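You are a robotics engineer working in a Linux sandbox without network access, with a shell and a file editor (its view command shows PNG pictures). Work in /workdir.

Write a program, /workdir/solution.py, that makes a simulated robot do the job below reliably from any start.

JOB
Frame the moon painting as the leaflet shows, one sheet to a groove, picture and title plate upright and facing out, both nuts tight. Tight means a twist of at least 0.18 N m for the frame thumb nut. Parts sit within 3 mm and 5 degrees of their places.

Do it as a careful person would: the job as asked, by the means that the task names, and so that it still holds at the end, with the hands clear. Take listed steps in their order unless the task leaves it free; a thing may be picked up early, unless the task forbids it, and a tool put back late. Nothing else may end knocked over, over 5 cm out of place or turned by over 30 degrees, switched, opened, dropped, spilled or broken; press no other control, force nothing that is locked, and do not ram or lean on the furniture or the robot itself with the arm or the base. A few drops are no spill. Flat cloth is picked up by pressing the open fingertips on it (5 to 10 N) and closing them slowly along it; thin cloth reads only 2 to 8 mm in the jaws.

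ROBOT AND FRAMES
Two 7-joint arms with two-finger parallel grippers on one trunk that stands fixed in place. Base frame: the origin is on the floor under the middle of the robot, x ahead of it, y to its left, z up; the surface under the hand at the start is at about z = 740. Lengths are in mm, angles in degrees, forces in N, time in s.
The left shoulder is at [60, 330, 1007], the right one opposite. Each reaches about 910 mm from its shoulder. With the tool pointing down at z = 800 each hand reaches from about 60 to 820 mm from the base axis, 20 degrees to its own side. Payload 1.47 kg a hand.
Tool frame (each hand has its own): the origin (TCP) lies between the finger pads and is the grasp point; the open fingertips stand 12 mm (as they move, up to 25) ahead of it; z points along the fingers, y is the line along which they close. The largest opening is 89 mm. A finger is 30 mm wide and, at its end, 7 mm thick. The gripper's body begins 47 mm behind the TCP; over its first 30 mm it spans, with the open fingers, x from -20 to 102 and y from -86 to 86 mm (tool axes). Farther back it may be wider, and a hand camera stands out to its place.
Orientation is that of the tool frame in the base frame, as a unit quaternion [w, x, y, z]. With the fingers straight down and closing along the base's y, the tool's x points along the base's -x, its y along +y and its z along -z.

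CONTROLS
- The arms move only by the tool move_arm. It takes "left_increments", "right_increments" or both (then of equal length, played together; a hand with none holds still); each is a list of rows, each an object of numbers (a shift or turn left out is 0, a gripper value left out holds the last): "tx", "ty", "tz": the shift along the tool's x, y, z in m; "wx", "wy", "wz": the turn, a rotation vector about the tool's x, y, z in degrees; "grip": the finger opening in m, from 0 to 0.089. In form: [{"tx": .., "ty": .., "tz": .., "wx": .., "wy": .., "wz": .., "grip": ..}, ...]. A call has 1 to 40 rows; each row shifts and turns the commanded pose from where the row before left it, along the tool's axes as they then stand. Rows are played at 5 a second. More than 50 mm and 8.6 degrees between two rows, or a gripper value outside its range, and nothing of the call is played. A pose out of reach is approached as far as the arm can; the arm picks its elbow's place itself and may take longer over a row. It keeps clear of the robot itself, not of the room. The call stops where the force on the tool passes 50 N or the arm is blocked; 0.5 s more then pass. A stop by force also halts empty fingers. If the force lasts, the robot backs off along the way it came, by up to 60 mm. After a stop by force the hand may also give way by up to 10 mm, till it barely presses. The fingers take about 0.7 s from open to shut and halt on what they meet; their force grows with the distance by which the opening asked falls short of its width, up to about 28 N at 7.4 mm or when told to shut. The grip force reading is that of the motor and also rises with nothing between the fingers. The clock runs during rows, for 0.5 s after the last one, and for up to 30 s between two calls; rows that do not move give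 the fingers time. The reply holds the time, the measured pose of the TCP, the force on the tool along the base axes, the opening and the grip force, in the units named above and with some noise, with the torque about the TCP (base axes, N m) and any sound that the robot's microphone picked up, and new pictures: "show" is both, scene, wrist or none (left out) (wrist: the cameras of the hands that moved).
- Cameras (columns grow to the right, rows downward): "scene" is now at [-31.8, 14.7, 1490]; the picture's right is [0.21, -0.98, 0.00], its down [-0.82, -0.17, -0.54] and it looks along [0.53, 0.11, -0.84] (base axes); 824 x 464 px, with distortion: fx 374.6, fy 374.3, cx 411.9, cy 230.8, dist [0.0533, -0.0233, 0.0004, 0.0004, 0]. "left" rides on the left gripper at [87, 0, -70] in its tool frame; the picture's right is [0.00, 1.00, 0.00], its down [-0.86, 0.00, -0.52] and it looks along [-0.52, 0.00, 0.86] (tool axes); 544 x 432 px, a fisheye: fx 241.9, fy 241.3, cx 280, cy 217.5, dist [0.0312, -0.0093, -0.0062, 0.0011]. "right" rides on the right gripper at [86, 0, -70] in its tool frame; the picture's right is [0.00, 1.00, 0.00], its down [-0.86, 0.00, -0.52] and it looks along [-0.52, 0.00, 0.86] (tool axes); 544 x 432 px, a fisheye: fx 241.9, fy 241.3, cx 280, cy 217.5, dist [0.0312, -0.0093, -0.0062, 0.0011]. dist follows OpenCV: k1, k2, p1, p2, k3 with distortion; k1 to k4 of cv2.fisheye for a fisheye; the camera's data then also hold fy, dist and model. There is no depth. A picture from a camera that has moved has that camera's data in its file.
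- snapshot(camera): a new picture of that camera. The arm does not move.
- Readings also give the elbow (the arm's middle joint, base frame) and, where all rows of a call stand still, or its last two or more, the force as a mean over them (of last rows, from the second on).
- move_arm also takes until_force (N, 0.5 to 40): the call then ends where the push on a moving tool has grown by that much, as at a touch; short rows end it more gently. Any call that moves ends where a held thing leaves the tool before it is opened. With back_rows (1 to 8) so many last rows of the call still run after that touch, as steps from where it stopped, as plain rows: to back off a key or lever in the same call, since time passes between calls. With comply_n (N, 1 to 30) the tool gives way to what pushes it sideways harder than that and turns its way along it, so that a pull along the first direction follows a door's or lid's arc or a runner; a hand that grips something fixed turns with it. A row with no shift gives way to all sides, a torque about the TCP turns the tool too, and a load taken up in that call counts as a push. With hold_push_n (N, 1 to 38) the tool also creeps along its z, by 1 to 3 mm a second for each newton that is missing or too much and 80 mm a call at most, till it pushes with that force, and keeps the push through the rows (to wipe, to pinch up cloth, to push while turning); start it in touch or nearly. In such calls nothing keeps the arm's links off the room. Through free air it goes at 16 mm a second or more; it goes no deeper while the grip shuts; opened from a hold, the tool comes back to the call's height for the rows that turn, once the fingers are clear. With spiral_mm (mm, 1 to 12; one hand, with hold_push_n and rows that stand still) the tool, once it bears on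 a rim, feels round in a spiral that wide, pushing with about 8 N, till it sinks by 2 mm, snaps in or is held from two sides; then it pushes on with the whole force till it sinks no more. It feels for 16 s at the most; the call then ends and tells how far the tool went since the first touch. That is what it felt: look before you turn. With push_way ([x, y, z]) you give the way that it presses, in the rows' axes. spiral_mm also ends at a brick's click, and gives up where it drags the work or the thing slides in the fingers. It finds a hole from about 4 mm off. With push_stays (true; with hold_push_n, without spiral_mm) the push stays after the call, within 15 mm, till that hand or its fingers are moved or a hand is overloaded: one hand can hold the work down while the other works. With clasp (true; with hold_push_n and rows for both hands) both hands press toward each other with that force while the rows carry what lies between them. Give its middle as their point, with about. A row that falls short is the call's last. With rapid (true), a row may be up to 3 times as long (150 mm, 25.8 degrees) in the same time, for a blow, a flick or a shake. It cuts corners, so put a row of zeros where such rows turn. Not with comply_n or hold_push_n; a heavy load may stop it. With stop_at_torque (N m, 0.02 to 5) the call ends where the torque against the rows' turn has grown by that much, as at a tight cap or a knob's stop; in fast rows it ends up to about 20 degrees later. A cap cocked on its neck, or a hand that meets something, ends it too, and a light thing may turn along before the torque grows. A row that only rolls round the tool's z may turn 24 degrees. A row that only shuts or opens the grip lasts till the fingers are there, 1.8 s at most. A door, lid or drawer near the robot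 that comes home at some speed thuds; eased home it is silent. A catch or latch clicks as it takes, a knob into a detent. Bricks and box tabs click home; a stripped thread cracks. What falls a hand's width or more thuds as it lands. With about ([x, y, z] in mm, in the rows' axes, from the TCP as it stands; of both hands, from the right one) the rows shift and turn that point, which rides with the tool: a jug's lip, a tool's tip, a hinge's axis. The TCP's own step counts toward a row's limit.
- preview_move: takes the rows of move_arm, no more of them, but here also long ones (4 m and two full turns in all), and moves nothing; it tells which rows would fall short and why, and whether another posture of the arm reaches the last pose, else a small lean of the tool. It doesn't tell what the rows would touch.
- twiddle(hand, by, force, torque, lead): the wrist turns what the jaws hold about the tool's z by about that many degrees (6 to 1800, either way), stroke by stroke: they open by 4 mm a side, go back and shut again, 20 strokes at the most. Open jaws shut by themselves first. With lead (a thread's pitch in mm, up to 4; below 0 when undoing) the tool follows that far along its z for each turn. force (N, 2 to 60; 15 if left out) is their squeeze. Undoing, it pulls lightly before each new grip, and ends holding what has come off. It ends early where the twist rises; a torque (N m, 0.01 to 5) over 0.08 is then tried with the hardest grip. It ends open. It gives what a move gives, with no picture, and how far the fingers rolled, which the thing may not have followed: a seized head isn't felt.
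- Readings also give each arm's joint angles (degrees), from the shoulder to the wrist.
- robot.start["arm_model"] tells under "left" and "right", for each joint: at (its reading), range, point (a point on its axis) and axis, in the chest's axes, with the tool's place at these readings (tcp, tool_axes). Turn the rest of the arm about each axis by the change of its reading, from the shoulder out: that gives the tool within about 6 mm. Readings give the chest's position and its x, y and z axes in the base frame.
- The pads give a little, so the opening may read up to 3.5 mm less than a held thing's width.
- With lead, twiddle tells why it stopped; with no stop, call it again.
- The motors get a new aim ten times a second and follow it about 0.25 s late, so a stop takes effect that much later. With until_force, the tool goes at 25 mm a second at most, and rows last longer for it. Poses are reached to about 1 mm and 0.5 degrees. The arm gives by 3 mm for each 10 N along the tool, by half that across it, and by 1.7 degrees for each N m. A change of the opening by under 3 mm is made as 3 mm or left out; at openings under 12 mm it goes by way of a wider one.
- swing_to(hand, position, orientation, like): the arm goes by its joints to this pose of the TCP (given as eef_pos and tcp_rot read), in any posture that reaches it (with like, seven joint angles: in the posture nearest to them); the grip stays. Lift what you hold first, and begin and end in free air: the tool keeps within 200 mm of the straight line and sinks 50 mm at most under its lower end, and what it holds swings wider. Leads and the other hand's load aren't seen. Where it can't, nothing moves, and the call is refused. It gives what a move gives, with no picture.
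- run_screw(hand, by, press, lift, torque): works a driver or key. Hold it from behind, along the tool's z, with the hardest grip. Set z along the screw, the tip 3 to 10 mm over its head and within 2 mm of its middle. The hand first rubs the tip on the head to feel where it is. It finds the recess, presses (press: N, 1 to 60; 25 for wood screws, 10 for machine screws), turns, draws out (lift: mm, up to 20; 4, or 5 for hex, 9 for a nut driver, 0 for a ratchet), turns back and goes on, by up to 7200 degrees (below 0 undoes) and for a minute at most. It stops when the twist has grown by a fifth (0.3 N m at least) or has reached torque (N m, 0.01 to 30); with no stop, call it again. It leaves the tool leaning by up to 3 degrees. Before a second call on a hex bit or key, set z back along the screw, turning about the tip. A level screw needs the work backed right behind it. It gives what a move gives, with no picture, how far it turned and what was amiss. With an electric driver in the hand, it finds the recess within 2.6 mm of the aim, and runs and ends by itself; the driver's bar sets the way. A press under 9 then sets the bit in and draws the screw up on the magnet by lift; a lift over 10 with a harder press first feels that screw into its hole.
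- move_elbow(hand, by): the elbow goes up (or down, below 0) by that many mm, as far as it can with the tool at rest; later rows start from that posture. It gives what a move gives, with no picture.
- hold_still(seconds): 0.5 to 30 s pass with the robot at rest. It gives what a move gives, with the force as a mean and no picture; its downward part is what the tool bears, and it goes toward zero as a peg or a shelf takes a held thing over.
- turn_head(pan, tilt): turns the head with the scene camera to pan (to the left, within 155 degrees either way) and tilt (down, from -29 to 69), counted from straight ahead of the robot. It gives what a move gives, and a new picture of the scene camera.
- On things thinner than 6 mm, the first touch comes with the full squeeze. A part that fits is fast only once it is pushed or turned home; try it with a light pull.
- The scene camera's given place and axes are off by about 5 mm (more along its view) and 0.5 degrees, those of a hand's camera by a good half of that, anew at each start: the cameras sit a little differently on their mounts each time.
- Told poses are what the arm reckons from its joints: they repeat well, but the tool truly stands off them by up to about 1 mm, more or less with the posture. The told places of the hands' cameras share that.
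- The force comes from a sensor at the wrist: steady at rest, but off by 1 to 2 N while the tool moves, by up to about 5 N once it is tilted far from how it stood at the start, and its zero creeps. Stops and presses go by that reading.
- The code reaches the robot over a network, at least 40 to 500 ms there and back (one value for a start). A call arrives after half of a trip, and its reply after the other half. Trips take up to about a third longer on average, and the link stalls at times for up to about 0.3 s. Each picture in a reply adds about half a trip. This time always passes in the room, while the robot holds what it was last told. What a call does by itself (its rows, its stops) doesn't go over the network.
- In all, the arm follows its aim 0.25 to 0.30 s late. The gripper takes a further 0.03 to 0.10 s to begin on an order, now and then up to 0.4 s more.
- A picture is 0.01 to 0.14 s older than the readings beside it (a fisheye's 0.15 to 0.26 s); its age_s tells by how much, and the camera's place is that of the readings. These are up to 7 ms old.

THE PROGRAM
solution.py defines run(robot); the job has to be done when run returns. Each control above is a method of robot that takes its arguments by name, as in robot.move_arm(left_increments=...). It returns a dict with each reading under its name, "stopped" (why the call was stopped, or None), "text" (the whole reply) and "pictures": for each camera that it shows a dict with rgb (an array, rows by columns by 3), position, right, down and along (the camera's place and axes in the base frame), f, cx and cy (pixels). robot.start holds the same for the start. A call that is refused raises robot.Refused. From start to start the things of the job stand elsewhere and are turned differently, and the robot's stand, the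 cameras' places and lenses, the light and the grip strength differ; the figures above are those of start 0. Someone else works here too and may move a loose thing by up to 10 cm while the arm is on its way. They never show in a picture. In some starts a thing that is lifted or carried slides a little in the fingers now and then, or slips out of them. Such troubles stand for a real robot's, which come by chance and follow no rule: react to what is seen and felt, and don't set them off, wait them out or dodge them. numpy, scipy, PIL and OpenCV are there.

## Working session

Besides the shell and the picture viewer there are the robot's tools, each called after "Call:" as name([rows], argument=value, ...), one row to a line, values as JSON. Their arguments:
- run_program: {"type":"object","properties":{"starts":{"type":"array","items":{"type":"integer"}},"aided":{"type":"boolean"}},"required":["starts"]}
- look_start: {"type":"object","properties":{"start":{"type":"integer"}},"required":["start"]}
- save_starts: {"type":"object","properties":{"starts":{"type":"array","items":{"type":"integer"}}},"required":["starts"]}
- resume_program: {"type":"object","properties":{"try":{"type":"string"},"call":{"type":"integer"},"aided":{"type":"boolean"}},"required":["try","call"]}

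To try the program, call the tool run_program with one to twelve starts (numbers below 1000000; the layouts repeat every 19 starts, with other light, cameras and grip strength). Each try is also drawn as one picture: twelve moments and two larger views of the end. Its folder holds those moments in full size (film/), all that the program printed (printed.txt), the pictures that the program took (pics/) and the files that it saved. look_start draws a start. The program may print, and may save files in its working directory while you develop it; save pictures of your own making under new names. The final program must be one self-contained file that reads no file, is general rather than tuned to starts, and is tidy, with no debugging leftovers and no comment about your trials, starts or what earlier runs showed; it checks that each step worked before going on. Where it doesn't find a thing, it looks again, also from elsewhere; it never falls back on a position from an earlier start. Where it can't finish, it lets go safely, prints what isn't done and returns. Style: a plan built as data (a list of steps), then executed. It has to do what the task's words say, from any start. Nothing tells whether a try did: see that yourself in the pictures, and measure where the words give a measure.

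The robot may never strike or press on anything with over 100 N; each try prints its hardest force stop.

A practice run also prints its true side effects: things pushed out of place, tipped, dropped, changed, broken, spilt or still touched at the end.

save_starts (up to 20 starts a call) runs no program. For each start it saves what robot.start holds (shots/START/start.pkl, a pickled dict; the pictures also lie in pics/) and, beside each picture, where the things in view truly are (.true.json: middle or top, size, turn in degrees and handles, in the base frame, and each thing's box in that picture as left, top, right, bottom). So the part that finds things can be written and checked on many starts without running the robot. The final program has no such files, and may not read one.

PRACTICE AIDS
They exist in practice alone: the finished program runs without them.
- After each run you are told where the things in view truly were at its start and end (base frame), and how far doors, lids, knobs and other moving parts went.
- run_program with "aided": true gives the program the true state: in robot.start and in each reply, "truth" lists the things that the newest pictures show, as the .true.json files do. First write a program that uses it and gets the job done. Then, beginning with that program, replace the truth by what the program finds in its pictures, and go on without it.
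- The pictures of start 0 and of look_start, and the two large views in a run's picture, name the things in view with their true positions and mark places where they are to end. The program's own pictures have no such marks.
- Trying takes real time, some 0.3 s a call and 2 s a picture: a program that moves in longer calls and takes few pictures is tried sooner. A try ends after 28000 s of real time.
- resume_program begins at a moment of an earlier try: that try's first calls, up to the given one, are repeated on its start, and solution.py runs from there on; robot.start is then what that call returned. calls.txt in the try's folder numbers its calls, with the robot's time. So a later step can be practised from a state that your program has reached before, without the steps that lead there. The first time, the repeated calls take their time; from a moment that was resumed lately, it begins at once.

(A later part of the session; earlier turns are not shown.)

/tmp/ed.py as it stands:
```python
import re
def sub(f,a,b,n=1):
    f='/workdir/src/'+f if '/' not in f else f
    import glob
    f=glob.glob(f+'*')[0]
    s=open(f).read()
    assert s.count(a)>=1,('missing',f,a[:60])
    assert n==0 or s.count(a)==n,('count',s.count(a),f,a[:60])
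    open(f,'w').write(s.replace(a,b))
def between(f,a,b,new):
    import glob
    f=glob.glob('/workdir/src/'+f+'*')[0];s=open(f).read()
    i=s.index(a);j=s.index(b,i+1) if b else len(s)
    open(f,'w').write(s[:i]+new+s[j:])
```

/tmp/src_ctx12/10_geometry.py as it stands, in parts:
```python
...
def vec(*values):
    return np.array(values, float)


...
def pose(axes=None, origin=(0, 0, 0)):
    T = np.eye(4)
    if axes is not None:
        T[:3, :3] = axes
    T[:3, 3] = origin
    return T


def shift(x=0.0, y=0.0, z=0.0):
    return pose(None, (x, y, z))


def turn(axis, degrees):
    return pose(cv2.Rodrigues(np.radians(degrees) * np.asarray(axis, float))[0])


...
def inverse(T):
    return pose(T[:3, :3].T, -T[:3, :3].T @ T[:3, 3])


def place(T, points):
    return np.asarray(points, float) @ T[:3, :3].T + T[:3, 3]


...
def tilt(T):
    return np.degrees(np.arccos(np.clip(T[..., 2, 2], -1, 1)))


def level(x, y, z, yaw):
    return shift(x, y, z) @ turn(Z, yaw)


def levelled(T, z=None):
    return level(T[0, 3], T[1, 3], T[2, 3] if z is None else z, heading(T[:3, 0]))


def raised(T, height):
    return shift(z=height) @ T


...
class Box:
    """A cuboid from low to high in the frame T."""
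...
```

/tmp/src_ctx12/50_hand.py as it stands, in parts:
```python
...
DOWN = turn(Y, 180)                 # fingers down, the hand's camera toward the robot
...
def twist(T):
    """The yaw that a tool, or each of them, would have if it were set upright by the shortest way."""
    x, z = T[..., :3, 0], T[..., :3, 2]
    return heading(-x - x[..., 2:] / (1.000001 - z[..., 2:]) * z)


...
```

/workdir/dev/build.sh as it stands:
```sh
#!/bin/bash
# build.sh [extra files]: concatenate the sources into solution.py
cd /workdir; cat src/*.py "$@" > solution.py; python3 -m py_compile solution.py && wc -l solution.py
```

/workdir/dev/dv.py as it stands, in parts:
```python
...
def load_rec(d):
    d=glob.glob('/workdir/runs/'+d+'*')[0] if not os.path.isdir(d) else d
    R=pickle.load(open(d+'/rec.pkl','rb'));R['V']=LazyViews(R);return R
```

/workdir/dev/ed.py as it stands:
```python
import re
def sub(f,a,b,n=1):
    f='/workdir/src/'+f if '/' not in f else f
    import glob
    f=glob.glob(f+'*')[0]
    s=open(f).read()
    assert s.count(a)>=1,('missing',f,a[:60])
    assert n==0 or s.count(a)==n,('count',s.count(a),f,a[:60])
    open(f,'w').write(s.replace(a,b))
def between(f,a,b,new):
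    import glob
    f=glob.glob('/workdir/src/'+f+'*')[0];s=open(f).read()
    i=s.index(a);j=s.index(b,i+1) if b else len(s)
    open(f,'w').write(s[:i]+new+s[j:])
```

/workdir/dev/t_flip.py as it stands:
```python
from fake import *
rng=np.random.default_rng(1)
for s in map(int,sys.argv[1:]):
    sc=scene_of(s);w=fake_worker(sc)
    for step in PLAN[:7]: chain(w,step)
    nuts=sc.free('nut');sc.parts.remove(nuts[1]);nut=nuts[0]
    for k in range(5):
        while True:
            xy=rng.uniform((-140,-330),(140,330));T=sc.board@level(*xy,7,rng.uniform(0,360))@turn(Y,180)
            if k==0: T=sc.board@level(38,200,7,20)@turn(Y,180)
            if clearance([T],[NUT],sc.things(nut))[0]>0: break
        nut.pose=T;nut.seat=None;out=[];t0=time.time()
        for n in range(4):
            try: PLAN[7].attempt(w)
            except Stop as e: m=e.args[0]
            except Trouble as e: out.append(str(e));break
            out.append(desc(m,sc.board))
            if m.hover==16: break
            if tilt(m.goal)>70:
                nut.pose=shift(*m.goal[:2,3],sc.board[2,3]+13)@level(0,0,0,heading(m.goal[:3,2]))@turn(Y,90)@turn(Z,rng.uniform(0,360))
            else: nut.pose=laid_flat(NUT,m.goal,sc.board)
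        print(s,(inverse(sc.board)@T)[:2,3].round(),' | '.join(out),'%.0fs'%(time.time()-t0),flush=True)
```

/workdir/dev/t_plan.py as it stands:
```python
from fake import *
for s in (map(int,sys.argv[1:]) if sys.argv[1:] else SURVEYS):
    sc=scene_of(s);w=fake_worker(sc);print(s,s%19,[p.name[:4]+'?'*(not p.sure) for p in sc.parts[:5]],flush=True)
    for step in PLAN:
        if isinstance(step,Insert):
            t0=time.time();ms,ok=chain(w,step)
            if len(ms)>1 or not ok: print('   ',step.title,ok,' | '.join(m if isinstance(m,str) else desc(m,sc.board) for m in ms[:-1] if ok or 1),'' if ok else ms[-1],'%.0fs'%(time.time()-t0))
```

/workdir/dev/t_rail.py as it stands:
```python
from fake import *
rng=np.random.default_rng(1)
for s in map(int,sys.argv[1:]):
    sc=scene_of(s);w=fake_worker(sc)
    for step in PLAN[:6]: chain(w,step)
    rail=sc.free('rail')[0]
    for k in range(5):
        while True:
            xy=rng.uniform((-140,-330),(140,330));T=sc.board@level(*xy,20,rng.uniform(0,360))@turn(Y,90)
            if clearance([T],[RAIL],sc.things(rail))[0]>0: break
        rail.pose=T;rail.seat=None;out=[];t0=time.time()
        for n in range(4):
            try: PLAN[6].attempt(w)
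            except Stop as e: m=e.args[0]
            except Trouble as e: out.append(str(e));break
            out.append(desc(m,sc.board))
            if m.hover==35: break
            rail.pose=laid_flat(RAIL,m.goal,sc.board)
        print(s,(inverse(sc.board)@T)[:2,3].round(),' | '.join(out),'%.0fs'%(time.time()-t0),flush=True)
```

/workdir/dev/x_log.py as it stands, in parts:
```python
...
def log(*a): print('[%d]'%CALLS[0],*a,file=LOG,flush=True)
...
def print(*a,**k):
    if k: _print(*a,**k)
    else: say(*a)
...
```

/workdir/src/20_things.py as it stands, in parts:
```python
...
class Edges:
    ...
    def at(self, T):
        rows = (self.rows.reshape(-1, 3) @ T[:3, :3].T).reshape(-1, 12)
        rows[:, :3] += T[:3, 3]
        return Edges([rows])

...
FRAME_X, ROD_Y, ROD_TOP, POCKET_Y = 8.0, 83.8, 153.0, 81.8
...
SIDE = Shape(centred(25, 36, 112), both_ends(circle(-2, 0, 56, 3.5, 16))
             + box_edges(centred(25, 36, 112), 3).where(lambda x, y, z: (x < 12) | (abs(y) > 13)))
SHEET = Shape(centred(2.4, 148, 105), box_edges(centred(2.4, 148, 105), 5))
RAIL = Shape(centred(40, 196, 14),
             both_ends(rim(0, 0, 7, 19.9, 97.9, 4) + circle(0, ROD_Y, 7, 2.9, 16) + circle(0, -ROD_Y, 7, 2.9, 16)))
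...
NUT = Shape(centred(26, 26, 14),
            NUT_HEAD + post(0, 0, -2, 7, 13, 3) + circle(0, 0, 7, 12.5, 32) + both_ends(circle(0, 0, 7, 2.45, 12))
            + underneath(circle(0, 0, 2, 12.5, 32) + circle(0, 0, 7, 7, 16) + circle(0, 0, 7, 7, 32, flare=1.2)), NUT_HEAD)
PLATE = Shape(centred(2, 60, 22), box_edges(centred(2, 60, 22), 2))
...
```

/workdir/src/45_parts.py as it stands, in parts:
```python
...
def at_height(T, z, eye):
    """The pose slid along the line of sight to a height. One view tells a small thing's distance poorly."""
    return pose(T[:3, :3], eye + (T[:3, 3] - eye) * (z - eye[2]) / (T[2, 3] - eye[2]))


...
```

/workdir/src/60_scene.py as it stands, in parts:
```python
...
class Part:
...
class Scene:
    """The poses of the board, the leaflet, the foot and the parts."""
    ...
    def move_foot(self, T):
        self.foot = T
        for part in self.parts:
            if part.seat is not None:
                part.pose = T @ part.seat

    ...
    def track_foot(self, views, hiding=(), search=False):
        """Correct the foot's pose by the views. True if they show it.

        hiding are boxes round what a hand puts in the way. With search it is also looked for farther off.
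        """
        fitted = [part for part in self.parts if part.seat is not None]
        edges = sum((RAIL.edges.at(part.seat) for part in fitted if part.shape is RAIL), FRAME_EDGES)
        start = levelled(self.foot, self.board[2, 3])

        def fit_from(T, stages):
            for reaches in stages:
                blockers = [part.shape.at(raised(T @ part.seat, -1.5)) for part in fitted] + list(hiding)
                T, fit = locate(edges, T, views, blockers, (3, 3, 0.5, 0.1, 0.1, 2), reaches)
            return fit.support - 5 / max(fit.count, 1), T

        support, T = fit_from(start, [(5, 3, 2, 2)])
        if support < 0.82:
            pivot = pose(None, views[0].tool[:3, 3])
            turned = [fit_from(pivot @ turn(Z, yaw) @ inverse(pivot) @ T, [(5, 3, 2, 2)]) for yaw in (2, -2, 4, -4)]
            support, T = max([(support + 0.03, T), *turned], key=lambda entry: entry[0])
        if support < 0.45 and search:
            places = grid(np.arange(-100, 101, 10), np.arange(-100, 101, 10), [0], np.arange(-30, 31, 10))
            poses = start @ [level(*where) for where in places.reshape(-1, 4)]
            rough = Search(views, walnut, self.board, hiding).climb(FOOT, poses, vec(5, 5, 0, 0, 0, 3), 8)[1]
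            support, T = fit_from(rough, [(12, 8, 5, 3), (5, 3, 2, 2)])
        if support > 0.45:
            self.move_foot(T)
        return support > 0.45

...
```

```bash
cd /workdir && cat > dev/t_nutaim.py <<'EOF'
from dv import *
import types,re
rows=[]
for d in sorted(glob.glob('/workdir/runs/038*')+glob.glob('/workdir/runs/041*')):
    R=load_rec(d);V=R['V'];L=open(d+'/log.txt').read().split('\n');last=None;first=False
    for l in L:
        if 'TAKE' in l: first=True
        m=re.search(r'held v (\d+)',l)
        if m: last=int(m.group(1))
        if 'LOWER nut' in l and first:
            first=False;v=V[last]
            rs=[r for r in R['rec'] if r['views']==[last]]
            f=[r for r in rs if r['who'].startswith('foot')];h=[r for r in rs if r['who']=='sight_held']
            F=max(f,key=lambda r:r['support'])['R'];H=at_height(h[0]['R'],h[0]['T'][2,3],v.eye)
            tn=[t for t in v.truth if 'nut' in t['name'] and np.linalg.norm(H[:3,3]-t['centre'])<15];tf=[t for t in v.truth if 'foot' in t['name']];trl=[t for t in v.truth if 'rail' in t['name']]
            if not tn or not tf: continue
            y=ROD_Y*np.sign((inverse(F)@H)[1,3]);rod=place(F,vec(FRAME_X,y,ROD_TOP));TF=level(*tf[0]['centre'][:2],F[2,3],tf[0]['yaw']+90)
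            if TF[:3,0]@F[:3,0]<0: TF=TF@turn(Z,180)
            trod=place(TF,vec(FRAME_X,y,ROD_TOP));A=levelled(pose(turn(Z,twist(v.tool))[:3,:3],(0,0,0)))[:3,:3].T
            en,er=A@(H[:3,3]-tn[0]['centre']),A@(rod-trod);at=np.array(re.search(r'at \[([^\]]*)\]',l).group(1).split(),float)
            reached=A@F[:3,:3]@np.r_[at[:2],0]
            rows.append(np.r_[en[:2],er[:2],reached[:2],'True' in l])
            print(d[-7:],last,v.hand[0],'lean %2.0f'%tilt(v.tool@DOWN),'nut',en[:2],'rod',er[:2],'reached',reached[:2],'=> true off',(reached-en+er)[:2],'True' in l,tf[0]['yaw'],flush=True)
rows=np.array(rows);off=rows[:,4:6]-rows[:,:2]+rows[:,2:4];ok=rows[:,6]>0
print(len(rows),ok.sum(),'median',np.median(rows,0),'sd',rows.std(0));print('off ok',np.median(off[ok],0),off[ok].std(0),'fail',np.median(off[~ok],0),off[~ok].std(0))
EOF
cd dev && python3 t_nutaim.py
```

```text
start67 58 l lean  0 nut [-0.28 -0.19] rod [-0.56 -0.67] reached [0.01 0.22] => true off [-0.27 -0.26] True -90.0
start67 64 l lean 15 nut [1.69 0.53] rod [0.8  0.95] reached [0.58 0.15] => true off [-0.31  0.57] False -91.0
start68 90 l lean  0 nut [ 1.06 -0.66] rod [ 0.6  -1.32] reached [ 0.2 -0.5] => true off [-0.25 -1.16] True -90.0
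start68 110 l lean  0 nut [-0.13  1.02] rod [-1.52  0.34] reached [0.56 0.44] => true off [-0.83 -0.25] True -89.0
start69 93 l lean  0 nut [0.78 0.57] rod [0.8  0.87] reached [ 0.6 -0.7] => true off [ 0.62 -0.4 ] True -91.0
start70 48 l lean  0 nut [ 2.14 -0.56] rod [ 2.08 -0.74] reached [-0.89  0.55] => true off [-0.95  0.36] True -91.0
start70 55 l lean  1 nut [1.5  0.58] rod [ 0.63 -0.07] reached [ 0.55 -0.15] => true off [-0.32 -0.8 ] True -91.0
start71 46 l lean  0 nut [-0.13  0.21] rod [-0.27  0.68] reached [ 0.27 -0.73] => true off [ 0.13 -0.26] True -90.0
start71 52 l lean  0 nut [0.28 0.46] rod [-0.06  0.15] reached [ 1.15 -0.73] => true off [ 0.81 -1.03] True -90.0
start73 80 l lean  0 nut [ 1.31 -1.57] rod [ 0.14 -0.57] reached [-0.62  0.13] => true off [-1.79  1.13] False -91.0
start73 89 l lean 14 nut [-3.33  1.01] rod [-1.55  1.18] reached [-0.83  0.4 ] => true off [0.95 0.57] True -91.0
start74 54 l lean  0 nut [ 0.9  -0.03] rod [1.24 0.38] reached [-1.32  1.11] => true off [-0.98  1.52] True -89.0
start74 74 l lean  0 nut [0.41 1.89] rod [-0.24  1.78] reached [-0.14  0.42] => true off [-0.8   0.32] True -89.0
start75 70 l lean  0 nut [-0.21  0.47] rod [-0.16 -0.73] reached [-0.09 -0.05] => true off [-0.04 -1.24] True -89.0
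start75 76 r lean  0 nut [-1.01  0.91] rod [-0.95  1.12] reached [ 1.21 -0.11] => true off [1.28 0.1 ] True -90.0
start76 73 l lean  0 nut [0.49 0.17] rod [0.74 0.18] reached [-0.4  0.7] => true off [-0.15  0.7 ] True -89.0
start76 93 r lean  0 nut [1.27 1.06] rod [ 2.25 -0.26] reached [-0.35 -0.61] => true off [ 0.64 -1.93] False -89.0
start77 88 l lean  0 nut [1.86 0.65] rod [2.47 0.92] reached [-0.3  0.3] => true off [0.31 0.57] False -91.0
start77 100 l lean  0 nut [-1.3  -0.78] rod [-1.9  -1.69] reached [ 0.07 -0.92] => true off [-0.53 -1.83] False -91.0
start78 76 l lean  0 nut [ 0.77 -0.22] rod [ 1.31 -0.05] reached [-0.43  0.25] => true off [0.12 0.42] False -91.0
start78 84 l lean 15 nut [ 1.66 -0.1 ] rod [ 0.77 -0.92] reached [0.89 0.06] => true off [ 0.01 -0.76] True -91.0
start79 57 l lean  0 nut [-0.01  0.61] rod [1.26 0.61] reached [-0.48 -0.13] => true off [ 0.79 -0.12] True -90.0
start79 63 l lean  0 nut [-0.72  0.36] rod [-0.74  0.66] reached [ 0.02 -0.22] => true off [-0.01  0.07] True -90.0
start81 109 l lean  0 nut [-1.14 -0.52] rod [ 0.38 -0.04] reached [-0.26  0.17] => true off [1.25 0.65] True -90.0
start81 116 l lean 29 nut [-1.57  1.21] rod [ 1.13 -0.02] reached [ 0.74 -0.32] => true off [ 3.44 -1.54] False -90.0
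start82 96 l lean  0 nut [ 0.85 -0.44] rod [ 0.46 -0.21] reached [-0.3  0.1] => true off [-0.69  0.33] True -89.0
start83 72 l lean  0 nut [-0.78  1.15] rod [-1.08  0.78] reached [-0.6  0.2] => true off [-0.9  -0.17] True -91.0
start83 78 l lean  0 nut [-0.84 -0.81] rod [-0.77 -0.03] reached [-0.53 -0.08] => true off [-0.46  0.69] True -91.0
start84 103 l lean  0 nut [-0.62  0.19] rod [ 0.55 -0.46] reached [-0.17 -0.27] => true off [ 0.99 -0.92] True -89.0
start84 109 l lean  0 nut [-0.14  0.19] rod [-1.3   0.34] reached [ 0.5  -0.07] => true off [-0.66  0.08] True -89.0
start85 43 l lean  0 nut [-0.06  0.12] rod [-1.66  0.04] reached [-1.18 -0.22] => true off [-2.78 -0.3 ] False -92.0
start85 50 l lean 15 nut [-0.94  0.33] rod [1.75 1.59] reached [-1.24 -1.05] => true off [1.44 0.21] True -92.0
start86 44 l lean 15 nut [ 1.26 -0.19] rod [ 1.18 -0.11] reached [ 0.31 -0.74] => true off [ 0.23 -0.66] False -91.0
start86 51 l lean 15 nut [-0.52  0.05] rod [-0.54  1.1 ] reached [-0.66  0.13] => true off [-0.68  1.18] True -91.0
start87 60 l lean  0 nut [ 1.49 -0.28] rod [ 0.39 -0.03] reached [-0.4 -0.5] => true off [-1.5  -0.25] False -89.0
start87 115 l lean  0 nut [0.48 0.56] rod [10.39  9.62] reached [-0.35  0.36] => true off [9.56 9.42] False -87.0
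start87 165 l lean  0 nut [-0.07  0.58] rod [ 1.31 14.14] reached [-0.5 -0.4] => true off [ 0.88 13.17] False -87.0
start87 215 l lean  0 nut [-0.19  0.16] rod [14.35  0.09] reached [-0.2 -0.2] => true off [14.35 -0.27] False -87.0
start87 266 l lean  0 nut [0.48 0.99] rod [-0.08 13.02] reached [-0.6 -0.7] => true off [-1.16 11.33] False -87.0
start87 316 l lean  0 nut [-0.61  0.45] rod [-0.44 12.64] reached [-0.6 -0.1] => true off [-0.43 12.1 ] False -87.0
start87 407 l lean 15 nut [-1.18  0.73] rod [-0.27 13.52] reached [-0.5  0.5] => true off [ 0.41 13.29] False -87.0
start88 60 l lean  0 nut [0.39 0.32] rod [1.18 0.43] reached [-0.39  0.1 ] => true off [0.4  0.21] True -91.0
start88 94 l lean 15 nut [ 0.41 -0.05] rod [0.49 0.39] reached [-0.26 -0.15] => true off [-0.18  0.3 ] True -91.0
start89 46 l lean  0 nut [-0.25 -0.36] rod [ 0.04 -0.35] reached [-0.32  0.02] => true off [-0.03  0.03] True -91.0
start89 52 l lean  0 nut [-0.46  0.2 ] rod [-0.27 -0.49] reached [-0.29  0.28] => true off [-0.09 -0.41] True -91.0
start90 43 l lean  0 nut [0.47 0.26] rod [0.11 0.16] reached [-0.39  0.47] => true off [-0.75  0.38] True -91.0
start90 49 l lean  0 nut [0.76 0.18] rod [ 0.95 -0.41] reached [-0.14  0.28] => true off [ 0.05 -0.31] True -91.0
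47 31 median [-0.01  0.21  0.39  0.16 -0.3  -0.05  1.  ] sd [1.04 0.62 2.68 3.94 0.57 0.45 0.47]
off ok [-0.09  0.07] [0.71 0.64] fail [0.17 0.5 ] [4.31 5.78]
```

```bash
cd /workdir && grep -n "v \[11[3-6]\]\|v 11[3-6] " runs/041_start87*/log.txt | cut -c1-170 | head -30; grep -n "SAY" runs/041_start87*/log.txt | cut -c1-150 | head -12
```

```text
446:[359] sight NUT v [113] sup 0.85 n 74 d [-0.5 -0.6  0. ] 0.0 err [-0.5 -0.8 -0.7] tilt 0.0/0
448:[362] sight NUT v [114] sup 0.68 n 74 d [ 0.1 -0.3  0.1] 0.0 err [-0.4 -1.1 -0.6] tilt 0.0/0
451:[367] foot/line_up FOOT v [115] sup 0.61 n 194 d [-0.4 -0.5  0.2] 0.3 err [  0.3 -14.2  -0.6] tilt 0.0/0
452:[367] foot/line_up FOOT v [115] sup 0.44 n 197 d [-0.4  0.2 -0.1] 0.5 err [  2.8 -14.1  -0.7] tilt 0.0/0
453:[367] foot/line_up FOOT v [115] sup 0.61 n 196 d [ 3.  -0.1  0.1] 2.0 err [  0.3 -14.1  -0.5] tilt 0.1/0
454:[367] foot/line_up FOOT v [115] sup 0.41 n 200 d [-0.8  0.1 -0. ] 0.8 err [  5.3 -14.1  -0.6] tilt 0.0/0
455:[367] foot/line_up FOOT v [115] sup 0.28 n 172 d [ 0.3  0.2 -0. ] 0.1 err [ -5.2 -13.5  -0.6] tilt 0.0/0
456:[367] held v 115 sup 0.79 n 69 x1 d [0.4 0.5 0. ] [-0.   0.4  0. ] err [-0.2 -1.1 -0.8] tilt 0.7/0
461:[372] foot/line_up FOOT v [116] sup 0.59 n 198 d [ 0.1 -0.2  0.1] 0.1 err [  0.3 -14.4  -0.7] tilt 0.0/0
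462:[372] foot/line_up FOOT v [116] sup 0.46 n 200 d [-0.9  0.1 -0. ] 0.9 err [  2.4 -14.4  -0.7] tilt 0.0/0
463:[372] foot/line_up FOOT v [116] sup 0.47 n 198 d [ 2.5 -0.1 -0. ] 1.3 err [ -0.1 -14.3  -0.7] tilt 0.0/0
464:[372] foot/line_up FOOT v [116] sup 0.38 n 205 d [-0.8 -0.  -0. ] 0.9 err [  5.4 -14.4  -0.7] tilt 0.0/0
465:[372] foot/line_up FOOT v [116] sup 0.26 n 183 d [0.7 0.  0. ] 0.1 err [ -4.8 -13.9  -0.7] tilt 0.0/0
466:[372] held v 116 sup 0.82 n 68 x1 d [-0.1  0.1  0. ] [0.  0.5 0. ] err [-0.3 -0.7 -0.4] tilt 0.2/1
51:[72] SAY backing board: it slipped out of the left hand; looking again.
269:[278] SAY left nut tight: the nut is not on its seat; looking again.
570:[425] SAY left nut: the nut does not go in; looking again.
875:[579] SAY left nut: the nut does not go in; looking again.
1125:[733] SAY left nut: the nut does not go in; looking again.
1326:[888] SAY left nut: the nut does not go in; looking again.
1577:[1043] SAY left nut: the nut does not go in; looking again.
1707:[1136] SAY left nut: it slipped out of the left hand; looking again.
2514:[1310] SAY left nut tight: the nut is not on its seat; looking again.
2648:[1401] SAY left nut: the nut cannot be taken where it is; looking again.
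2783:[1493] SAY left nut: the nut cannot be taken where it is; looking again.
2906:[1573] SAY Stopped: the step "left nut" keeps failing. Not done: left nut, left nut tight, right nut, right nut tight, title plate.
```

```bash
cd /workdir && sed -n 225,300p runs/041_start87*/log.txt | cut -c1-175
```

```text
[253] foot/line_up FOOT v [70] sup 0.17 n 171 d [-1.1  0.2  0. ] 0.4 err [-1.  -9.7 -5.7] tilt 0.0/4
[253] foot/line_up FOOT v [70] sup 0.11 n 188 d [ 0.6  0.  -0. ] 0.1 err [-5.4 -8.2 -5.8] tilt 0.0/4
[253] held v 70 sup 0.20 n 70 x1 d [0. 0. 0.] [0. 0. 0.] err [ 0.8 -0.7  5. ] tilt 0.1/4
[254]   t591 l move 3 until_=4 p [526.3 352.1 951.4] F [-0.1  0.7  0.6] T [-0.1, -0.03, 0.0] op 25.6 elb 1300 stopped in row 3: TOUCH 
[256] foot/line_up FOOT v [71] sup 0.77 n 170 d [ 0.6  0.  -0.2] 0.1 err [  0.5 -15.7  -0.9] tilt 0.1/0
[256] foot/line_up FOOT v [71] sup 0.75 n 173 d [-2.8 -0.2 -0.1] 2.0 err [  0.6 -15.9  -1. ] tilt 0.1/0
[256] foot/line_up FOOT v [71] sup 0.62 n 195 d [ 2.9  0.1 -0.1] 1.9 err [  0.5 -15.4  -1. ] tilt 0.1/0
[256] foot/line_up FOOT v [71] sup 0.23 n 175 d [-1.4 -0.3 -0. ] 1.0 err [  4.9 -16.1  -0.9] tilt 0.1/0
[256] foot/line_up FOOT v [71] sup 0.14 n 209 d [ 0.4 -0.2  0. ] 0.7 err [ -4.9 -15.5  -0.9] tilt 0.1/0
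[256] held v 71 sup 0.39 n 74 x1 d [0. 0. 0.] [0. 0. 0.] err [ -0.9  -0.5 -10.6] tilt 0.7/6
[257]   t595 l move 7 until_=3.5 p [526.1 352.1 938.7] F [-0.5  0.5 -0.1] T [-0.07, -0.08, 0.01] op 25.6 elb 1299  
[257] LOWER nut True aim [0.2 1.2] at [ 0.8  1.3 -4.5] turn [ 0.4 -0.3  0. ]
[258]   t596 l move 2  p [526.1 351.9 938.8] F [-0.3  0.4  0.6] T [-0.07, -0.05, 0.0] op 39.6 elb 1299  
[260] foot/shows_seated FOOT v [72] sup 0.82 n 158 d [ 0.2 -0.3 -0.2] 0.0 err [  0.7 -16.   -0.9] tilt 0.0/0
[260] foot/shows_seated FOOT v [72] sup 0.83 n 158 d [-2.9 -0.2 -0.1] 2.0 err [  0.7 -16.2  -1.1] tilt 0.1/0
[260] foot/shows_seated FOOT v [72] sup 0.68 n 190 d [ 2.9 -0.1 -0.1] 1.9 err [  0.6 -15.9  -1.1] tilt 0.1/0
[260] foot/shows_seated FOOT v [72] sup 0.26 n 158 d [-1.2 -0.7 -0. ] 0.5 err [  5.4 -16.7  -0.9] tilt 0.0/0
[260] foot/shows_seated FOOT v [72] sup 0.17 n 192 d [ 1.  0. -0.] 0.1 err [ -4.2 -15.5  -0.9] tilt 0.0/0
[260] shows_seated NUT v [72] sup 0.50 n 74 d [ 0.1 -0.2 -0.2] 0.1 err [-0.3 -3.1  1.8] tilt 0.1/23
[262]   t603 l move 2  p [525.9 351.7 961.7] F [0.  0.7 0.7] T [-0.1, 0.0, 0.01] op 43.6 elb 1300  
[264] foot/surround FOOT v [73] sup 0.50 n 204 d [-0.4  1.7 -0. ] 0.0 err [  0.3 -14.2  -0.8] tilt 0.0/0
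[264] foot/surround FOOT v [73] sup 0.28 n 197 d [-0.3 -0.1 -0. ] 0.1 err [  2.9 -14.4  -0.8] tilt 0.0/0
[264] foot/surround FOOT v [73] sup 0.51 n 199 d [ 2.5  0.6 -0.1] 1.6 err [ -0.1 -13.5  -0.9] tilt 0.0/0
[264] foot/surround FOOT v [73] sup 0.20 n 198 d [-0.4  0.2  0. ] 0.2 err [  5.7 -14.   -0.8] tilt 0.0/0
[264] foot/surround FOOT v [73] sup 0.21 n 203 d [ 0.8  0.3 -0. ] 0.9 err [ -4.7 -13.5  -0.8] tilt 0.0/0
[264] surround NUT v [73] sup 0.52 n 74 d [ 1.6 -0.6 -1.7] 0.0 err [ 0.9 -1.7  0.5] tilt 0.0/23
[265]   t607 l move 7 until_=5 p [527.9 352.6 927.2] F [-0.3  0.9  0.6] T [-0.14, -0.04, 0.01] op 43.6 elb 1297  
[266]   t609 l twid 0 by=1300 force=15 torque=0.25 lead=1.0 p [529.2 353.4 939.4] F [-0.5  0.9  0.5] T [-0.14, -0.08, 0.0] op 0.0 elb 1298 the grip shut on nothing 
[267]   t611 l move 2  p [529.1 353.3 939.4] F [-0.3  0.6  0.7] T [-0.09, -0.06, 0.0] op 43.6 elb 1298  
[269] foot/shows_seated FOOT v [74] sup 0.62 n 201 d [0.1 0.1 0. ] 0.3 err [  0.4 -14.2  -0.8] tilt 0.0/0
[269] foot/shows_seated FOOT v [74] sup 0.32 n 202 d [-0.5  0.5  0. ] 0.2 err [  2.8 -13.8  -0.7] tilt 0.0/0
[269] foot/shows_seated FOOT v [74] sup 0.32 n 214 d [ 0.9  0.5 -0. ] 0.9 err [ -1.6 -13.4  -0.8] tilt 0.0/0
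[269] foot/shows_seated FOOT v [74] sup 0.28 n 199 d [-0.4  0.9  0. ] 0.0 err [  0.9 -14.5   2.3] tilt 0.0/0
[269] foot/shows_seated FOOT v [74] sup 0.24 n 212 d [ 0.8 -0.1  0. ] 0.9 err [ -4.6 -13.6  -0.7] tilt 0.0/0
[269] shows_seated NUT v [74] sup 0.26 n 74 d [ 0.4  1.4 -0.4] 0.1 err [-3.8  8.3 -1.2] tilt 0.1/0
[271]   t615 l move 2  p [525.8 353.  967.4] F [-0.4  0.6  0.4] T [-0.09, -0.05, 0.01] op 88.4 elb 1300  
[274]   t620 l move 2  p [525.8 353.2 966.9] F [-0.6  0.8  0.9] T [-0.11, -0.09, 0.0] op 88.4 elb 1300  
[277]   t628 l move 2  p [525.6 352.5 967.6] F [-0.3  0.4  0.7] T [-0.07, -0.05, 0.0] op 88.4 elb 1300  
[278] foot/shows_seated FOOT v [75, 76, 77] sup 0.69 n 646 d [ 0.4 -0.2  0. ] 0.3 err [  0.8 -14.3  -0.7] tilt 0.0/0
[278] foot/shows_seated FOOT v [75, 76, 77] sup 0.71 n 632 d [-2.8 -2.   0. ] 2.0 err [  1.  -16.4  -0.7] tilt 0.0/0
[278] foot/shows_seated FOOT v [75, 76, 77] sup 0.64 n 682 d [ 2.9 -0.1  0. ] 2.0 err [  0.8 -14.3  -0.7] tilt 0.0/0
[278] foot/shows_seated FOOT v [75, 76, 77] sup 0.22 n 628 d [-0.4 -1.2  0. ] 0.0 err [  1.3 -16.6   2.3] tilt 0.0/0
[278] foot/shows_seated FOOT v [75, 76, 77] sup 0.19 n 664 d [ 0.1 -0.7 -0. ] 0.5 err [ -4.9 -14.6  -0.8] tilt 0.0/0
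[278] shows_seated NUT v [75, 76, 77] sup 0.20 n 222 d [ 0.4 -0.7 -1.1] 0.0 err [-3.9  6.1 -1.8] tilt 0.0/0
[278] SAY left nut tight: the nut is not on its seat; looking again.
[304] foot/recover FOOT v [78, 79, 80] sup 0.60 n 2830 d [-0.1  0.7 -0. ] 0.2 err [  0.8 -13.6  -0.8] tilt 0.0/0
[304] foot/recover FOOT v [78, 79, 80] sup 0.17 n 2792 d [ 1.1 -0.5  0.1] 0.1 err [ -0.1 -12.8   2.3] tilt 0.0/0
[304] foot/recover FOOT v [78, 79, 80] sup 0.17 n 2826 d [-0.7 -0.5  0. ] 0.9 err [ -9.1 -16.1  -0.7] tilt 0.0/0
[304] foot/recover FOOT v [78, 79, 80] sup 0.14 n 2787 d [-0.9  0.1  0. ] 0.6 err [  0.1 -10.6   2.2] tilt 0.0/0
[304] foot/recover FOOT v [78, 79, 80] sup 0.15 n 2850 d [ 1.6  1.4 -0.1] 0.2 err [-14.  -16.9   2.2] tilt 0.0/0
[304] fitted NUT v [86, 85, 84] sup 0.26 n 296 d [-0.  -0.4 -1. ] 3.7 
[304] fitted NUT v [86, 85, 84] sup 0.17 n 416 d [ 0.5 -1.4  2. ] 2.4 
[304] fitted NUT v [86, 85, 84] sup 0.19 n 356 d [-2.3  1.4 -0. ] 1.4 
[304] fitted NUT v [86, 85, 84] sup 0.21 n 290 d [-0.7  0.  -1.7] 0.6 
[304] fitted NUT v [86, 85, 84] sup 0.22 n 270 d [ 0.7 -0.1 -2.2] 2.3 
[304] fitted NUT v [86, 85, 84] sup 0.15 n 350 d [-3.   1.7  0.5] 1.4 
[304] fitted NUT v [86, 85, 84] sup 0.14 n 362 d [-1.6 -0.3  0.4] 0.7 
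[304] fitted NUT v [86, 85, 84] sup 0.19 n 335 d [ 3.8 -2.3 -0.3] 1.3 
[304] fitted NUT v [86, 85, 84] sup 0.31 n 293 d [-1.8  0.9 -1. ] 3.3 
[304] fitted NUT v [86, 85, 84] sup 0.22 n 202 d [ 2.  -0.6 -1.2] 1.0 
[304] fitted NUT v [86, 85, 84] sup 0.14 n 288 d [ 0.1  0.9 -0. ] 0.6 
[304] fitted NUT v [86, 85, 84] sup 0.12 n 274 d [ 0.5  0.4 -0.9] 0.5 
[304] fitted NUT v [86, 85, 84] sup 0.23 n 237 d [-1.4  1.1 -2.1] 0.7 
[304] fitted NUT v [86, 85, 84] sup 0.18 n 282 d [ 1.4 -0.2 -0.7] 1.4 
[304] fitted NUT v [86, 85, 84] sup 0.13 n 271 d [ 0.5 -0.9 -1.2] 0.9 
[304] fitted NUT v [86, 85, 84] sup 0.14 n 252 d [-1.5  1.4 -2.5] 3.2 
[304] fitted NUT v [86, 85, 84] sup 0.22 n 187 d [-1.4  0.2 -0.8] 1.7 
[304] fitted NUT v [86, 85, 84] sup 0.23 n 181 d [ 2.3 -1.8 -0.3] 2.7 
[304] fitted NUT v [86, 85, 84] sup 0.21 n 203 d [ 2.3 -1.3  0.8] 3.5 
[304] fitted NUT v [86, 85, 84] sup 0.13 n 201 d [ 0.3 -1.  -0.4] 2.3 
[304] fitted NUT v [86, 85, 84] sup 0.29 n 204 d [-2.7  4.  -3.8] 1.1 
[304] fitted NUT v [86, 85, 84] sup 0.24 n 207 d [-0.2 -0.3 -2. ] 0.5 
[304] fitted NUT v [86, 85, 84] sup 0.26 n 215 d [-0.2 -0.5 -2. ] 1.1 
[304] fitted NUT v [86, 85, 84] sup 0.21 n 253 d [-0.7  2.5 -1.7] 3.6 
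[304] fitted NUT v [86, 85, 84] sup 0.20 n 202 d [ 0.1  1.8 -0.7] 0.5 
[304] fitted NUT v [86, 85, 84] sup 0.21 n 192 d [-1.7  0.3 -0.1] 1.4 
```

```bash
cd /workdir && sed -n 150,226p runs/041_start87*/log.txt | grep -v "sup 0.[0-4]" | cut -c1-185
```

```text
[207]   t536 l move 7 until_=3.5 p [533.  346.4 934. ] F [-0.4  0.8  1.2] T [-0.1, -0.05, 0.01] op 25.6 elb 1296 stopped in row 6: TOUCH 
[208]   t537 l move 3 hold_p=8.0 p [533.1 346.4 934. ] F [-3.1  0.8  7.4] T [-0.14, 0.06, 0.0] op 25.6 elb 1296  
[208] LOWER nut False aim [ 0. -0.] at [ 0.5 -0.4  6.9] turn [0.1 0.  0.2]
[210]   t540 l move 3 until_=4 p [532.4 346.3 943. ] F [-0.4  0.4  0.1] T [-0.06, -0.06, 0.0] op 25.6 elb 1297  
[211] foot/line_up FOOT v [61] sup 0.87 n 162 d [-0.6 -0.2  0. ] 0.3 err [-0.4 -0.8 -0.8] tilt 0.0/0
[212]   t542 l move 7 until_=3.5 p [530.9 347.5 934.1] F [-0.3  1.   1. ] T [-0.06, -0.11, 0.01] op 25.6 elb 1296 stopped in row 6: TOUCH 
[213]   t544 l move 3 hold_p=8.0 p [531.  347.5 934.1] F [-3.1  1.2  7.2] T [-0.14, 0.02, 0.01] op 25.6 elb 1296  
[213] LOWER nut False aim [-0.8  0.5] at [-0.6  0.8  7. ] turn [-0.   0.4 -0.2]
[215]   t546 l move 3 until_=4 p [530.8 346.4 943.9] F [-0.4  0.8  0.4] T [-0.13, -0.05, 0.0] op 25.6 elb 1298  
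[216] foot/line_up FOOT v [62] sup 0.89 n 159 d [-1.3  0.9 -0.1] 0.6 err [-0.7 -0.8 -0.9] tilt 0.1/0
[217]   t548 l move 7 until_=3.5 p [527.6 347.2 939.1] F [-0.4  0.2  0.9] T [-0.09, -0.06, 0.01] op 25.6 elb 1298 stopped in row 4: TOUCH 
[218]   t549 l move 3 hold_p=8.0 p [527.8 347.2 939. ] F [-2.7  0.6  7.4] T [-0.13, 0.05, 0.01] op 25.6 elb 1298  
[218] LOWER nut False aim [-1.  -0.5] at [-1.4 -0.4 12.1] turn [ 0.1 -0.1  0.4]
[220]   t552 l move 3 until_=4 p [529.2 347.4 942.9] F [-0.4  0.6  0.4] T [-0.09, -0.06, 0.0] op 25.6 elb 1298  
[221] foot/line_up FOOT v [63] sup 0.81 n 160 d [ 0.4  0.1 -0.2] 0.1 err [-0.3 -0.7 -1. ] tilt 0.1/0
[221] foot/line_up FOOT v [63] sup 0.83 n 160 d [-2.8  0.3 -0.1] 2.0 err [-0.3 -0.6 -1.1] tilt 0.1/0
[221] foot/line_up FOOT v [63] sup 0.74 n 156 d [ 2.8 -0.2 -0.1] 1.9 err [-0.5 -0.7 -1.1] tilt 0.1/0
[222]   t554 l move 7 until_=3.5 p [530.1 348.7 937.5] F [0.  0.5 0.2] T [-0.07, -0.01, 0.01] op 25.6 elb 1298 stopped in row 5: TOUCH 
[223]   t555 l move 3 hold_p=8.0 p [530.3 348.8 934. ] F [-4.5  0.7  9.4] T [-0.1, 0.1, 0.0] op 25.6 elb 1297  
[223] LOWER nut False aim [0.7 0.7] at [0.9 1.  7.2] turn [ 0.1  0.1 -0.4]
[225]   t558 l move 3 until_=4 p [528.9 347.9 941.7] F [-0.1  0.5  0.1] T [-0.07, -0.01, 0.0] op 25.6 elb 1298  
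[226] foot/line_up FOOT v [64] sup 0.86 n 157 d [-0.6  0.7 -0.1] 0.2 err [-0.9 -1.  -0.9] tilt 0.0/0
[227]   t560 l move 6 until_=3.5 p [527.7 348.7 938.5] F [-0.4  0.7  0.4] T [-0.11, -0.06, 0.0] op 25.6 elb 1298 stopped in row 4: TOUCH 
[228]   t561 l move 3 hold_p=8.0 p [528.1 347.9 938.4] F [-2.7  2.3  7.6] T [-0.01, 0.04, 0.0] op 25.6 elb 1298  
[228] LOWER nut False aim [-0.4 -1.1] at [-0.4 -0.5 11.5] turn [ 0.2 -0.1  0.1]
[230]   t563 l move 3 until_=4 p [528.3 347.8 943. ] F [-0.3  0.7  0.5] T [-0.1, -0.04, 0.01] op 25.6 elb 1299  
[231] foot/line_up FOOT v [65] sup 0.81 n 156 d [-0.9  1.1 -0.1] 0.8 err [-0.9  0.1 -0.9] tilt 0.1/0
[231] foot/line_up FOOT v [65] sup 0.80 n 156 d [-2.7  0.3 -0.1] 2.0 err [-0.8  0.2 -1. ] tilt 0.1/0
[231] foot/line_up FOOT v [65] sup 0.70 n 157 d [ 2.8 -0.  -0.1] 1.8 err [-1.   0.3 -1. ] tilt 0.1/0
[232]   t566 l move 3 until_=4 p [525.9 349.6 943.5] F [-0.5  0.4 -0.1] T [-0.07, -0.07, 0.01] op 25.6 elb 1299  
[233] foot/line_up FOOT v [66] sup 0.81 n 164 d [-0.  -0.3 -0.1] 0.1 err [-0.9 -0.3 -0.9] tilt 0.0/0
[233] foot/line_up FOOT v [66] sup 0.83 n 166 d [-2.8  0.  -0. ] 2.0 err [-0.9 -0.3 -0.9] tilt 0.1/0
[233] foot/line_up FOOT v [66] sup 0.76 n 160 d [ 2.8  0.3 -0.1] 1.8 err [-1.   0.2 -0.9] tilt 0.1/0
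[234]   t568 l move 7 until_=3.5 p [528.2 348.9 937.7] F [-1.1  1.   0.5] T [-0.13, -0.07, 0.01] op 25.6 elb 1298 stopped in row 5: TOUCH 
[235]   t569 l move 3 hold_p=8.0 p [528.4 348.7 937.7] F [-4.3  0.9  9. ] T [-0.16, 0.1, 0.01] op 25.6 elb 1298  
[235] LOWER nut False aim [ 1.9 -0.6] at [ 2.1 -0.7 10.7] turn [0.  0.1 0.2]
[237]   t571 l move 3 until_=4 p [526.7 349.5 942.7] F [-0.2  0.5  0.2] T [-0.07, -0.04, 0.01] op 25.6 elb 1299  
[238] foot/line_up FOOT v [67] sup 0.87 n 163 d [-0.2  0.1 -0.1] 0.3 err [-1.1 -0.1 -0.9] tilt 0.1/0
[239]   t574 l move 7 until_=3.5 p [526.9 348.3 936.8] F [-1.8  1.7  0.4] T [0.01, 0.0, 0.0] op 25.6 elb 1299 stopped in row 5: TOUCH 
[240]   t575 l move 3 hold_p=8.0 p [527.1 348.4 934.3] F [-2.8  3.   6.4] T [-0.04, 0.02, 0.02] op 25.6 elb 1298  
[240] LOWER nut False aim [ 0.1 -1.9] at [ 0.7 -1.1  7.4] turn [ 0.1 -0.1 -0.2]
[242]   t577 l move 3 until_=4 p [526.1 349.7 941.9] F [-0.3  0.6  0.2] T [-0.09, -0.05, 0.0] op 25.6 elb 1299  
[243] foot/line_up FOOT v [68] sup 0.88 n 161 d [-0.3  0.4 -0.1] 0.2 err [-0.4  0.3 -0.9] tilt 0.1/0
[244]   t579 l move 6 until_=3.5 p [524.5 351.8 939.1] F [-0.8  0.9  0.8] T [-0.1, -0.08, 0.01] op 25.6 elb 1299 stopped in row 3: TOUCH 
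[245]   t581 l move 3 hold_p=8.0 p [524.6 351.3 939. ] F [-2.   1.1  8.2] T [-0.1, 0.0, 0.0] op 25.6 elb 1299  
[245] LOWER nut False aim [-2.2  0.8] at [-1.1  1.6 12.1] turn [ 0.2 -0.3  0.1]
[247]   t583 l move 3 until_=4 p [525.9 350.4 942.1] F [-0.4  0.7 -0.1] T [-0.11, -0.07, 0.0] op 25.6 elb 1299  
[248] foot/line_up FOOT v [69] sup 0.81 n 162 d [ 0.1  0.2 -0.2] 0.1 err [-0.2  0.5 -0.9] tilt 0.1/0
[248] foot/line_up FOOT v [69] sup 0.81 n 162 d [-2.8  0.1 -0.1] 2.0 err [-0.2  0.5 -1. ] tilt 0.1/0
[248] foot/line_up FOOT v [69] sup 0.73 n 151 d [ 2.7 -0.2  0. ] 1.7 err [-0.5  0.5 -0.9] tilt 0.1/0
[249]   t585 l move 6 until_=3.5 p [526.  348.6 933.9] F [-0.6  0.7  0.3] T [-0.04, -0.14, 0.01] op 25.6 elb 1298 stopped in row 5: TOUCH 
[250]   t586 l move 3 hold_p=8.0 p [526.  348.6 933.9] F [-2.   2.1  8.5] T [0.0, 0.01, 0.0] op 25.6 elb 1298  
[250] LOWER nut False aim [-1.  -2.3] at [-0.1 -1.4  7. ] turn [0.1 0.2 0. ]
[251]   t588 l move 2  p [524.5 346.5 936.5] F [-0.3 -1.1 -5.2] T [-0.01, -0.13, 0.0] op 25.6 elb 1299  
[252]   t589 l move 3 until_=4 p [527.3 353.9 947. ] F [-1.   3.4 -0.7] T [-0.07, 0.05, -0.01] op 25.6 elb 1299  
[253] foot/line_up FOOT v [70] sup 0.60 n 165 d [0.2 0.8 0. ] 0.8 err [ 0.  -8.8 -5.8] tilt 0.0/4
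```

```bash
cd /workdir && cat > dev/t_track.py <<'EOF'
from dv import *
import time
rng=np.random.default_rng(int(os.environ.get('SEED',0)));every=int(os.environ.get('EVERY',3));stats={}
def shape_of(b):
    return next(s for s in (SIDE,SHEET,RAIL,NUT,PLATE) if np.allclose(s.low,b[0]) and np.allclose(s.high,b[1]))
for run in sys.argv[1:]:
    d=glob.glob('/workdir/runs/'+run+'*')[0];R=load_rec(d);V=R['V'];seen=[];k=0
    for r in R['rec']:
        if not r['who'].startswith('foot') or r['views'] in seen: continue
        seen.append(r['views']);k+=1
        if k%every and len(r['views'])<5: continue
        if len(seen)>60: break
        views=[V[n] for n in r['views']];tf=[t for v in views for t in v.truth if 'foot' in t['name']]
        if not tf: continue
        lu='line_up' in r['who'];bl=r['blockers'];hid=[Box(*b) for b in bl[len(bl)-lu:]];out=[]
        for moved in (0,1):
            sc=Scene(R['board'])
            for b in bl[:len(bl)-lu]:
                p=Part('x',shape_of(b),b[2]);p.seat=inverse(r['T'])@raised(b[2],1.5);sc.parts.append(p)
            T=r['T'].copy();true=np.array(tf[0]['centre'][:2])
            if np.linalg.norm(T[:2,3]-true)>6: T[:2,3]=true
            by=vec(0,0,0)
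            if moved:
                by=vec(rng.normal(0,2),rng.choice([-1,1])*rng.uniform(6,22),0) if rng.random()<0.6 else np.r_[rng.uniform(-70,70,2),0]
            sc.move_foot(T@shift(*by));t0=time.time();ok=sc.track_foot(views,hid,search=True);e=sc.foot[:2,3]-true
            res='lost' if not ok else 'ok' if np.linalg.norm(e)<4.5 else 'WRONG';key=(['still','small','far'][moved+(np.abs(by).max()>22)],len(views)>1)
            stats.setdefault(key,[]).append((res,time.time()-t0))
            if res!='ok' and (not moved or os.environ.get('V')): print(run,r['who'],r['views'][:2],len(sc.parts),by[:2],res,e,flush=True)
for key in sorted(stats):
    a=[s[0] for s in stats[key]];print(key,{x:a.count(x) for x in set(a)},'%.1fs'%np.mean([s[1] for s in stats[key]]))
EOF
cd dev && (timeout 560 python3 t_track.py 041_start79 041_start81 041_start83 041_start85 041_start87 > /tmp/a.txt & timeout 560 python3 t_track.py 041_start82 041_start84 041_start86 041_start88 041_start90 > /tmp/b.txt; wait; cat /tmp/a.txt /tmp/b.txt)
```

```text
('far', False) {'ok': 21, 'lost': 1, 'WRONG': 1} 0.3s
('far', True) {'ok': 2} 5.4s
('small', False) {'ok': 5, 'WRONG': 23} 0.1s
('small', True) {'WRONG': 8} 3.0s
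('still', False) {'ok': 51} 0.1s
('still', True) {'ok': 10} 0.6s
('far', False) {'ok': 16, 'lost': 2, 'WRONG': 2} 0.2s
('far', True) {'ok': 5} 3.0s
('small', False) {'ok': 3, 'WRONG': 18} 0.1s
('small', True) {'WRONG': 15} 2.3s
('still', False) {'ok': 41} 0.0s
('still', True) {'ok': 20} 0.5s
```

```bash
cd /workdir && python3 - <<'EOF'
exec(open('/workdir/dev/ed.py').read())
sub('60_','''        if support < 0.45 and search:
''','''        if support < 0.86:      # its long edges fit as well if it has been pushed along them
            slid = [fit_from(T @ shift(y=way * by), [(7, 4, 2, 2)]) for by in (6, 13, 20, 28) for way in (1, -1)]
            support, T = max([(support + 0.04, T), *slid], key=lambda entry: entry[0])
        if support < 0.55 and search:
''')
sub('60_','''            support, T = fit_from(rough, [(12, 8, 5, 3), (5, 3, 2, 2)])
''','''            support, T = max((support, T), fit_from(rough, [(12, 8, 5, 3), (5, 3, 2, 2)]), key=lambda entry: entry[0])
''')
EOF
cd dev && (V=1 timeout 560 python3 t_track.py 041_start79 041_start81 041_start83 041_start85 041_start87 > /tmp/a.txt & V=1 timeout 560 python3 t_track.py 041_start82 041_start84 041_start86 041_start88 041_start90 > /tmp/b.txt; wait; cat /tmp/a.txt /tmp/b.txt)
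```

```text
041_start83 foot/line_up [68] 6 [ 0.1  13.96] WRONG [18.15 -0.71]
041_start87 foot/shows_seated [74] 8 [-61.68 -16.69] lost [-60.57 -20.34]
('far', False) {'lost': 1, 'ok': 22} 0.5s
('far', True) {'ok': 2} 9.2s
('small', False) {'WRONG': 1, 'ok': 27} 0.3s
('small', True) {'ok': 8} 7.7s
('still', False) {'ok': 51} 0.1s
('still', True) {'ok': 10} 2.2s
041_start82 foot/surround [98] 8 [ 26.38 -15.55] lost [ 25.82 -14.72]
041_start84 foot/line_up [98] 6 [59.84 65.51] WRONG [4.69 0.9 ]
041_start86 foot/line_up [40] 6 [-60.66 -21.8 ] WRONG [-61.23   7.18]
041_start88 foot/line_up [18] 1 [ 2.64 16.02] WRONG [ 0.99 15.31]
041_start88 foot/line_up [40] 6 [-3.8  -6.16] WRONG [18.59  0.4 ]
('far', False) {'lost': 1, 'WRONG': 2, 'ok': 17} 0.3s
('far', True) {'ok': 5} 6.6s
('small', False) {'WRONG': 2, 'ok': 19} 0.2s
('small', True) {'ok': 15} 4.6s
('still', False) {'ok': 41} 0.1s
('still', True) {'ok': 20} 3.1s
```

```bash
cd /workdir/dev && (timeout 500 python3 t_plan.py 19 21 23 26 35 > /tmp/a.txt 2>&1 & (timeout 250 python3 t_flip.py 24 | tail -8; timeout 250 python3 t_rail.py 24 | tail -8) > /tmp/b.txt 2>&1; wait; tail -40 /tmp/a.txt | cut -c1-160; cut -c1-200 /tmp/b.txt); cd ..; dev/build.sh dev/x_log.py
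```

```text
19 0 ['back', 'pane', 'moun', 'pain', 'plat?']
    right side True r w36 op60 c1.4 lean 0>45 sp115 roll -157>-123 to [-110, -310, 56] t0  4s
21 2 ['back', 'pane', 'moun', 'pain', 'plat?']
    right side True r w36 op60 c1.4 lean 1>45 sp60 roll -152>-126 to [-110, -310, 56] t0  4s
23 4 ['back', 'pane', 'moun', 'pain', 'plat?']
26 7 ['back', 'pane', 'moun', 'pain', 'plat?']
    right side True l w25 op49 c2.9 lean 38>15 sp137 roll 4>-64 to [-110, -310, 18] t90  4s
35 16 ['back', 'pane', 'moun', 'pain', 'plat?']
    right side True r w25 op49 c3.6 lean 15>15 sp75 roll 29>-65 to [-70, 70, 18] t90 | l w25 op49 c1.5 lean 45>45 sp326 roll -42>-98 to [-70, 90, 56] t0  8s
24 [ 38. 200.] l w26 op40 c1.0 lean 60>30 sp312 roll 26>45 to [-90, 150, 13] t90 | l w26 op46 c1.4 lean 32>30 sp427 roll 52>-100 to [-90, 150, 10] t30 | l w26 op46 c0.0 lean 0>0 sp246 roll -102>-84 to
24 [-53. -51.] l w26 op40 c1.0 lean 60>30 sp234 roll 11>-46 to [-90, -10, 13] t90 | l w26 op46 c0.7 lean 30>30 sp369 roll -50>-106 to [-90, -10, 10] t30 | l w26 op46 c0.0 lean 0>0 sp246 roll -108>51 t
24 [  14. -312.] r w26 op40 c1.0 lean 45>45 sp458 roll 15>-123 to [-110, -310, 13] t90 | r w26 op46 c0.7 lean 45>17 sp280 roll -129>-104 to [-110, -290, 10] t30 | l w26 op46 c0.0 lean 0>0 sp131 roll 4
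24 [-48. 190.] l w26 op40 c1.0 lean 60>30 sp312 roll 29>45 to [-90, 150, 13] t90 | l w26 op46 c0.7 lean 45>17 sp453 roll 50>89 to [-90, 150, 10] t30 | l w26 op46 c0.0 lean 0>0 sp246 roll -102>-84 to [
24 [-102.  -64.] l w26 op40 c1.0 lean 45>45 sp272 roll -87>-42 to [-90, -90, 13] t90 | r w26 op46 c0.7 lean 30>30 sp295 roll -42>-99 to [-90, -90, 10] t30 | l w26 op46 c0.0 lean 0>0 sp246 roll 20>-69 
24 [-132.  167.] l w14 op34 c1.0 lean 0>40 sp453 roll -59>78 to [-110, 290, 20] t50 | l w40 op64 c0.0 lean 0>0 sp214 roll -101>-60 to [38, 0, 135] t0 1s
24 [-48. 190.] l w14 op34 c1.0 lean 0>40 sp382 roll 28>-102 to [-110, 290, 20] t50 | l w40 op64 c0.0 lean 0>0 sp214 roll -101>-60 to [38, 0, 135] t0 1s
24 [-61. -10.] l w14 op34 c1.0 lean 0>40 sp316 roll -58>-46 to [-90, -10, 20] t50 | l w40 op64 c0.0 lean 0>0 sp214 roll -48>-60 to [38, 0, 135] t0 1s
24 [129. 148.] l w14 op34 c1.0 lean 0>40 sp208 roll 115>-46 to [-90, -10, 20] t50 | l w40 op64 c0.0 lean 0>0 sp214 roll -48>-60 to [38, 0, 135] t0 1s
24 [ -62. -224.] r w14 op34 c1.0 lean 0>40 sp301 roll -46>-32 to [-90, -10, 20] t50 | l w40 op64 c0.0 lean 0>0 sp214 roll -48>-60 to [38, 0, 135] t0 1s
2390 solution.py
```

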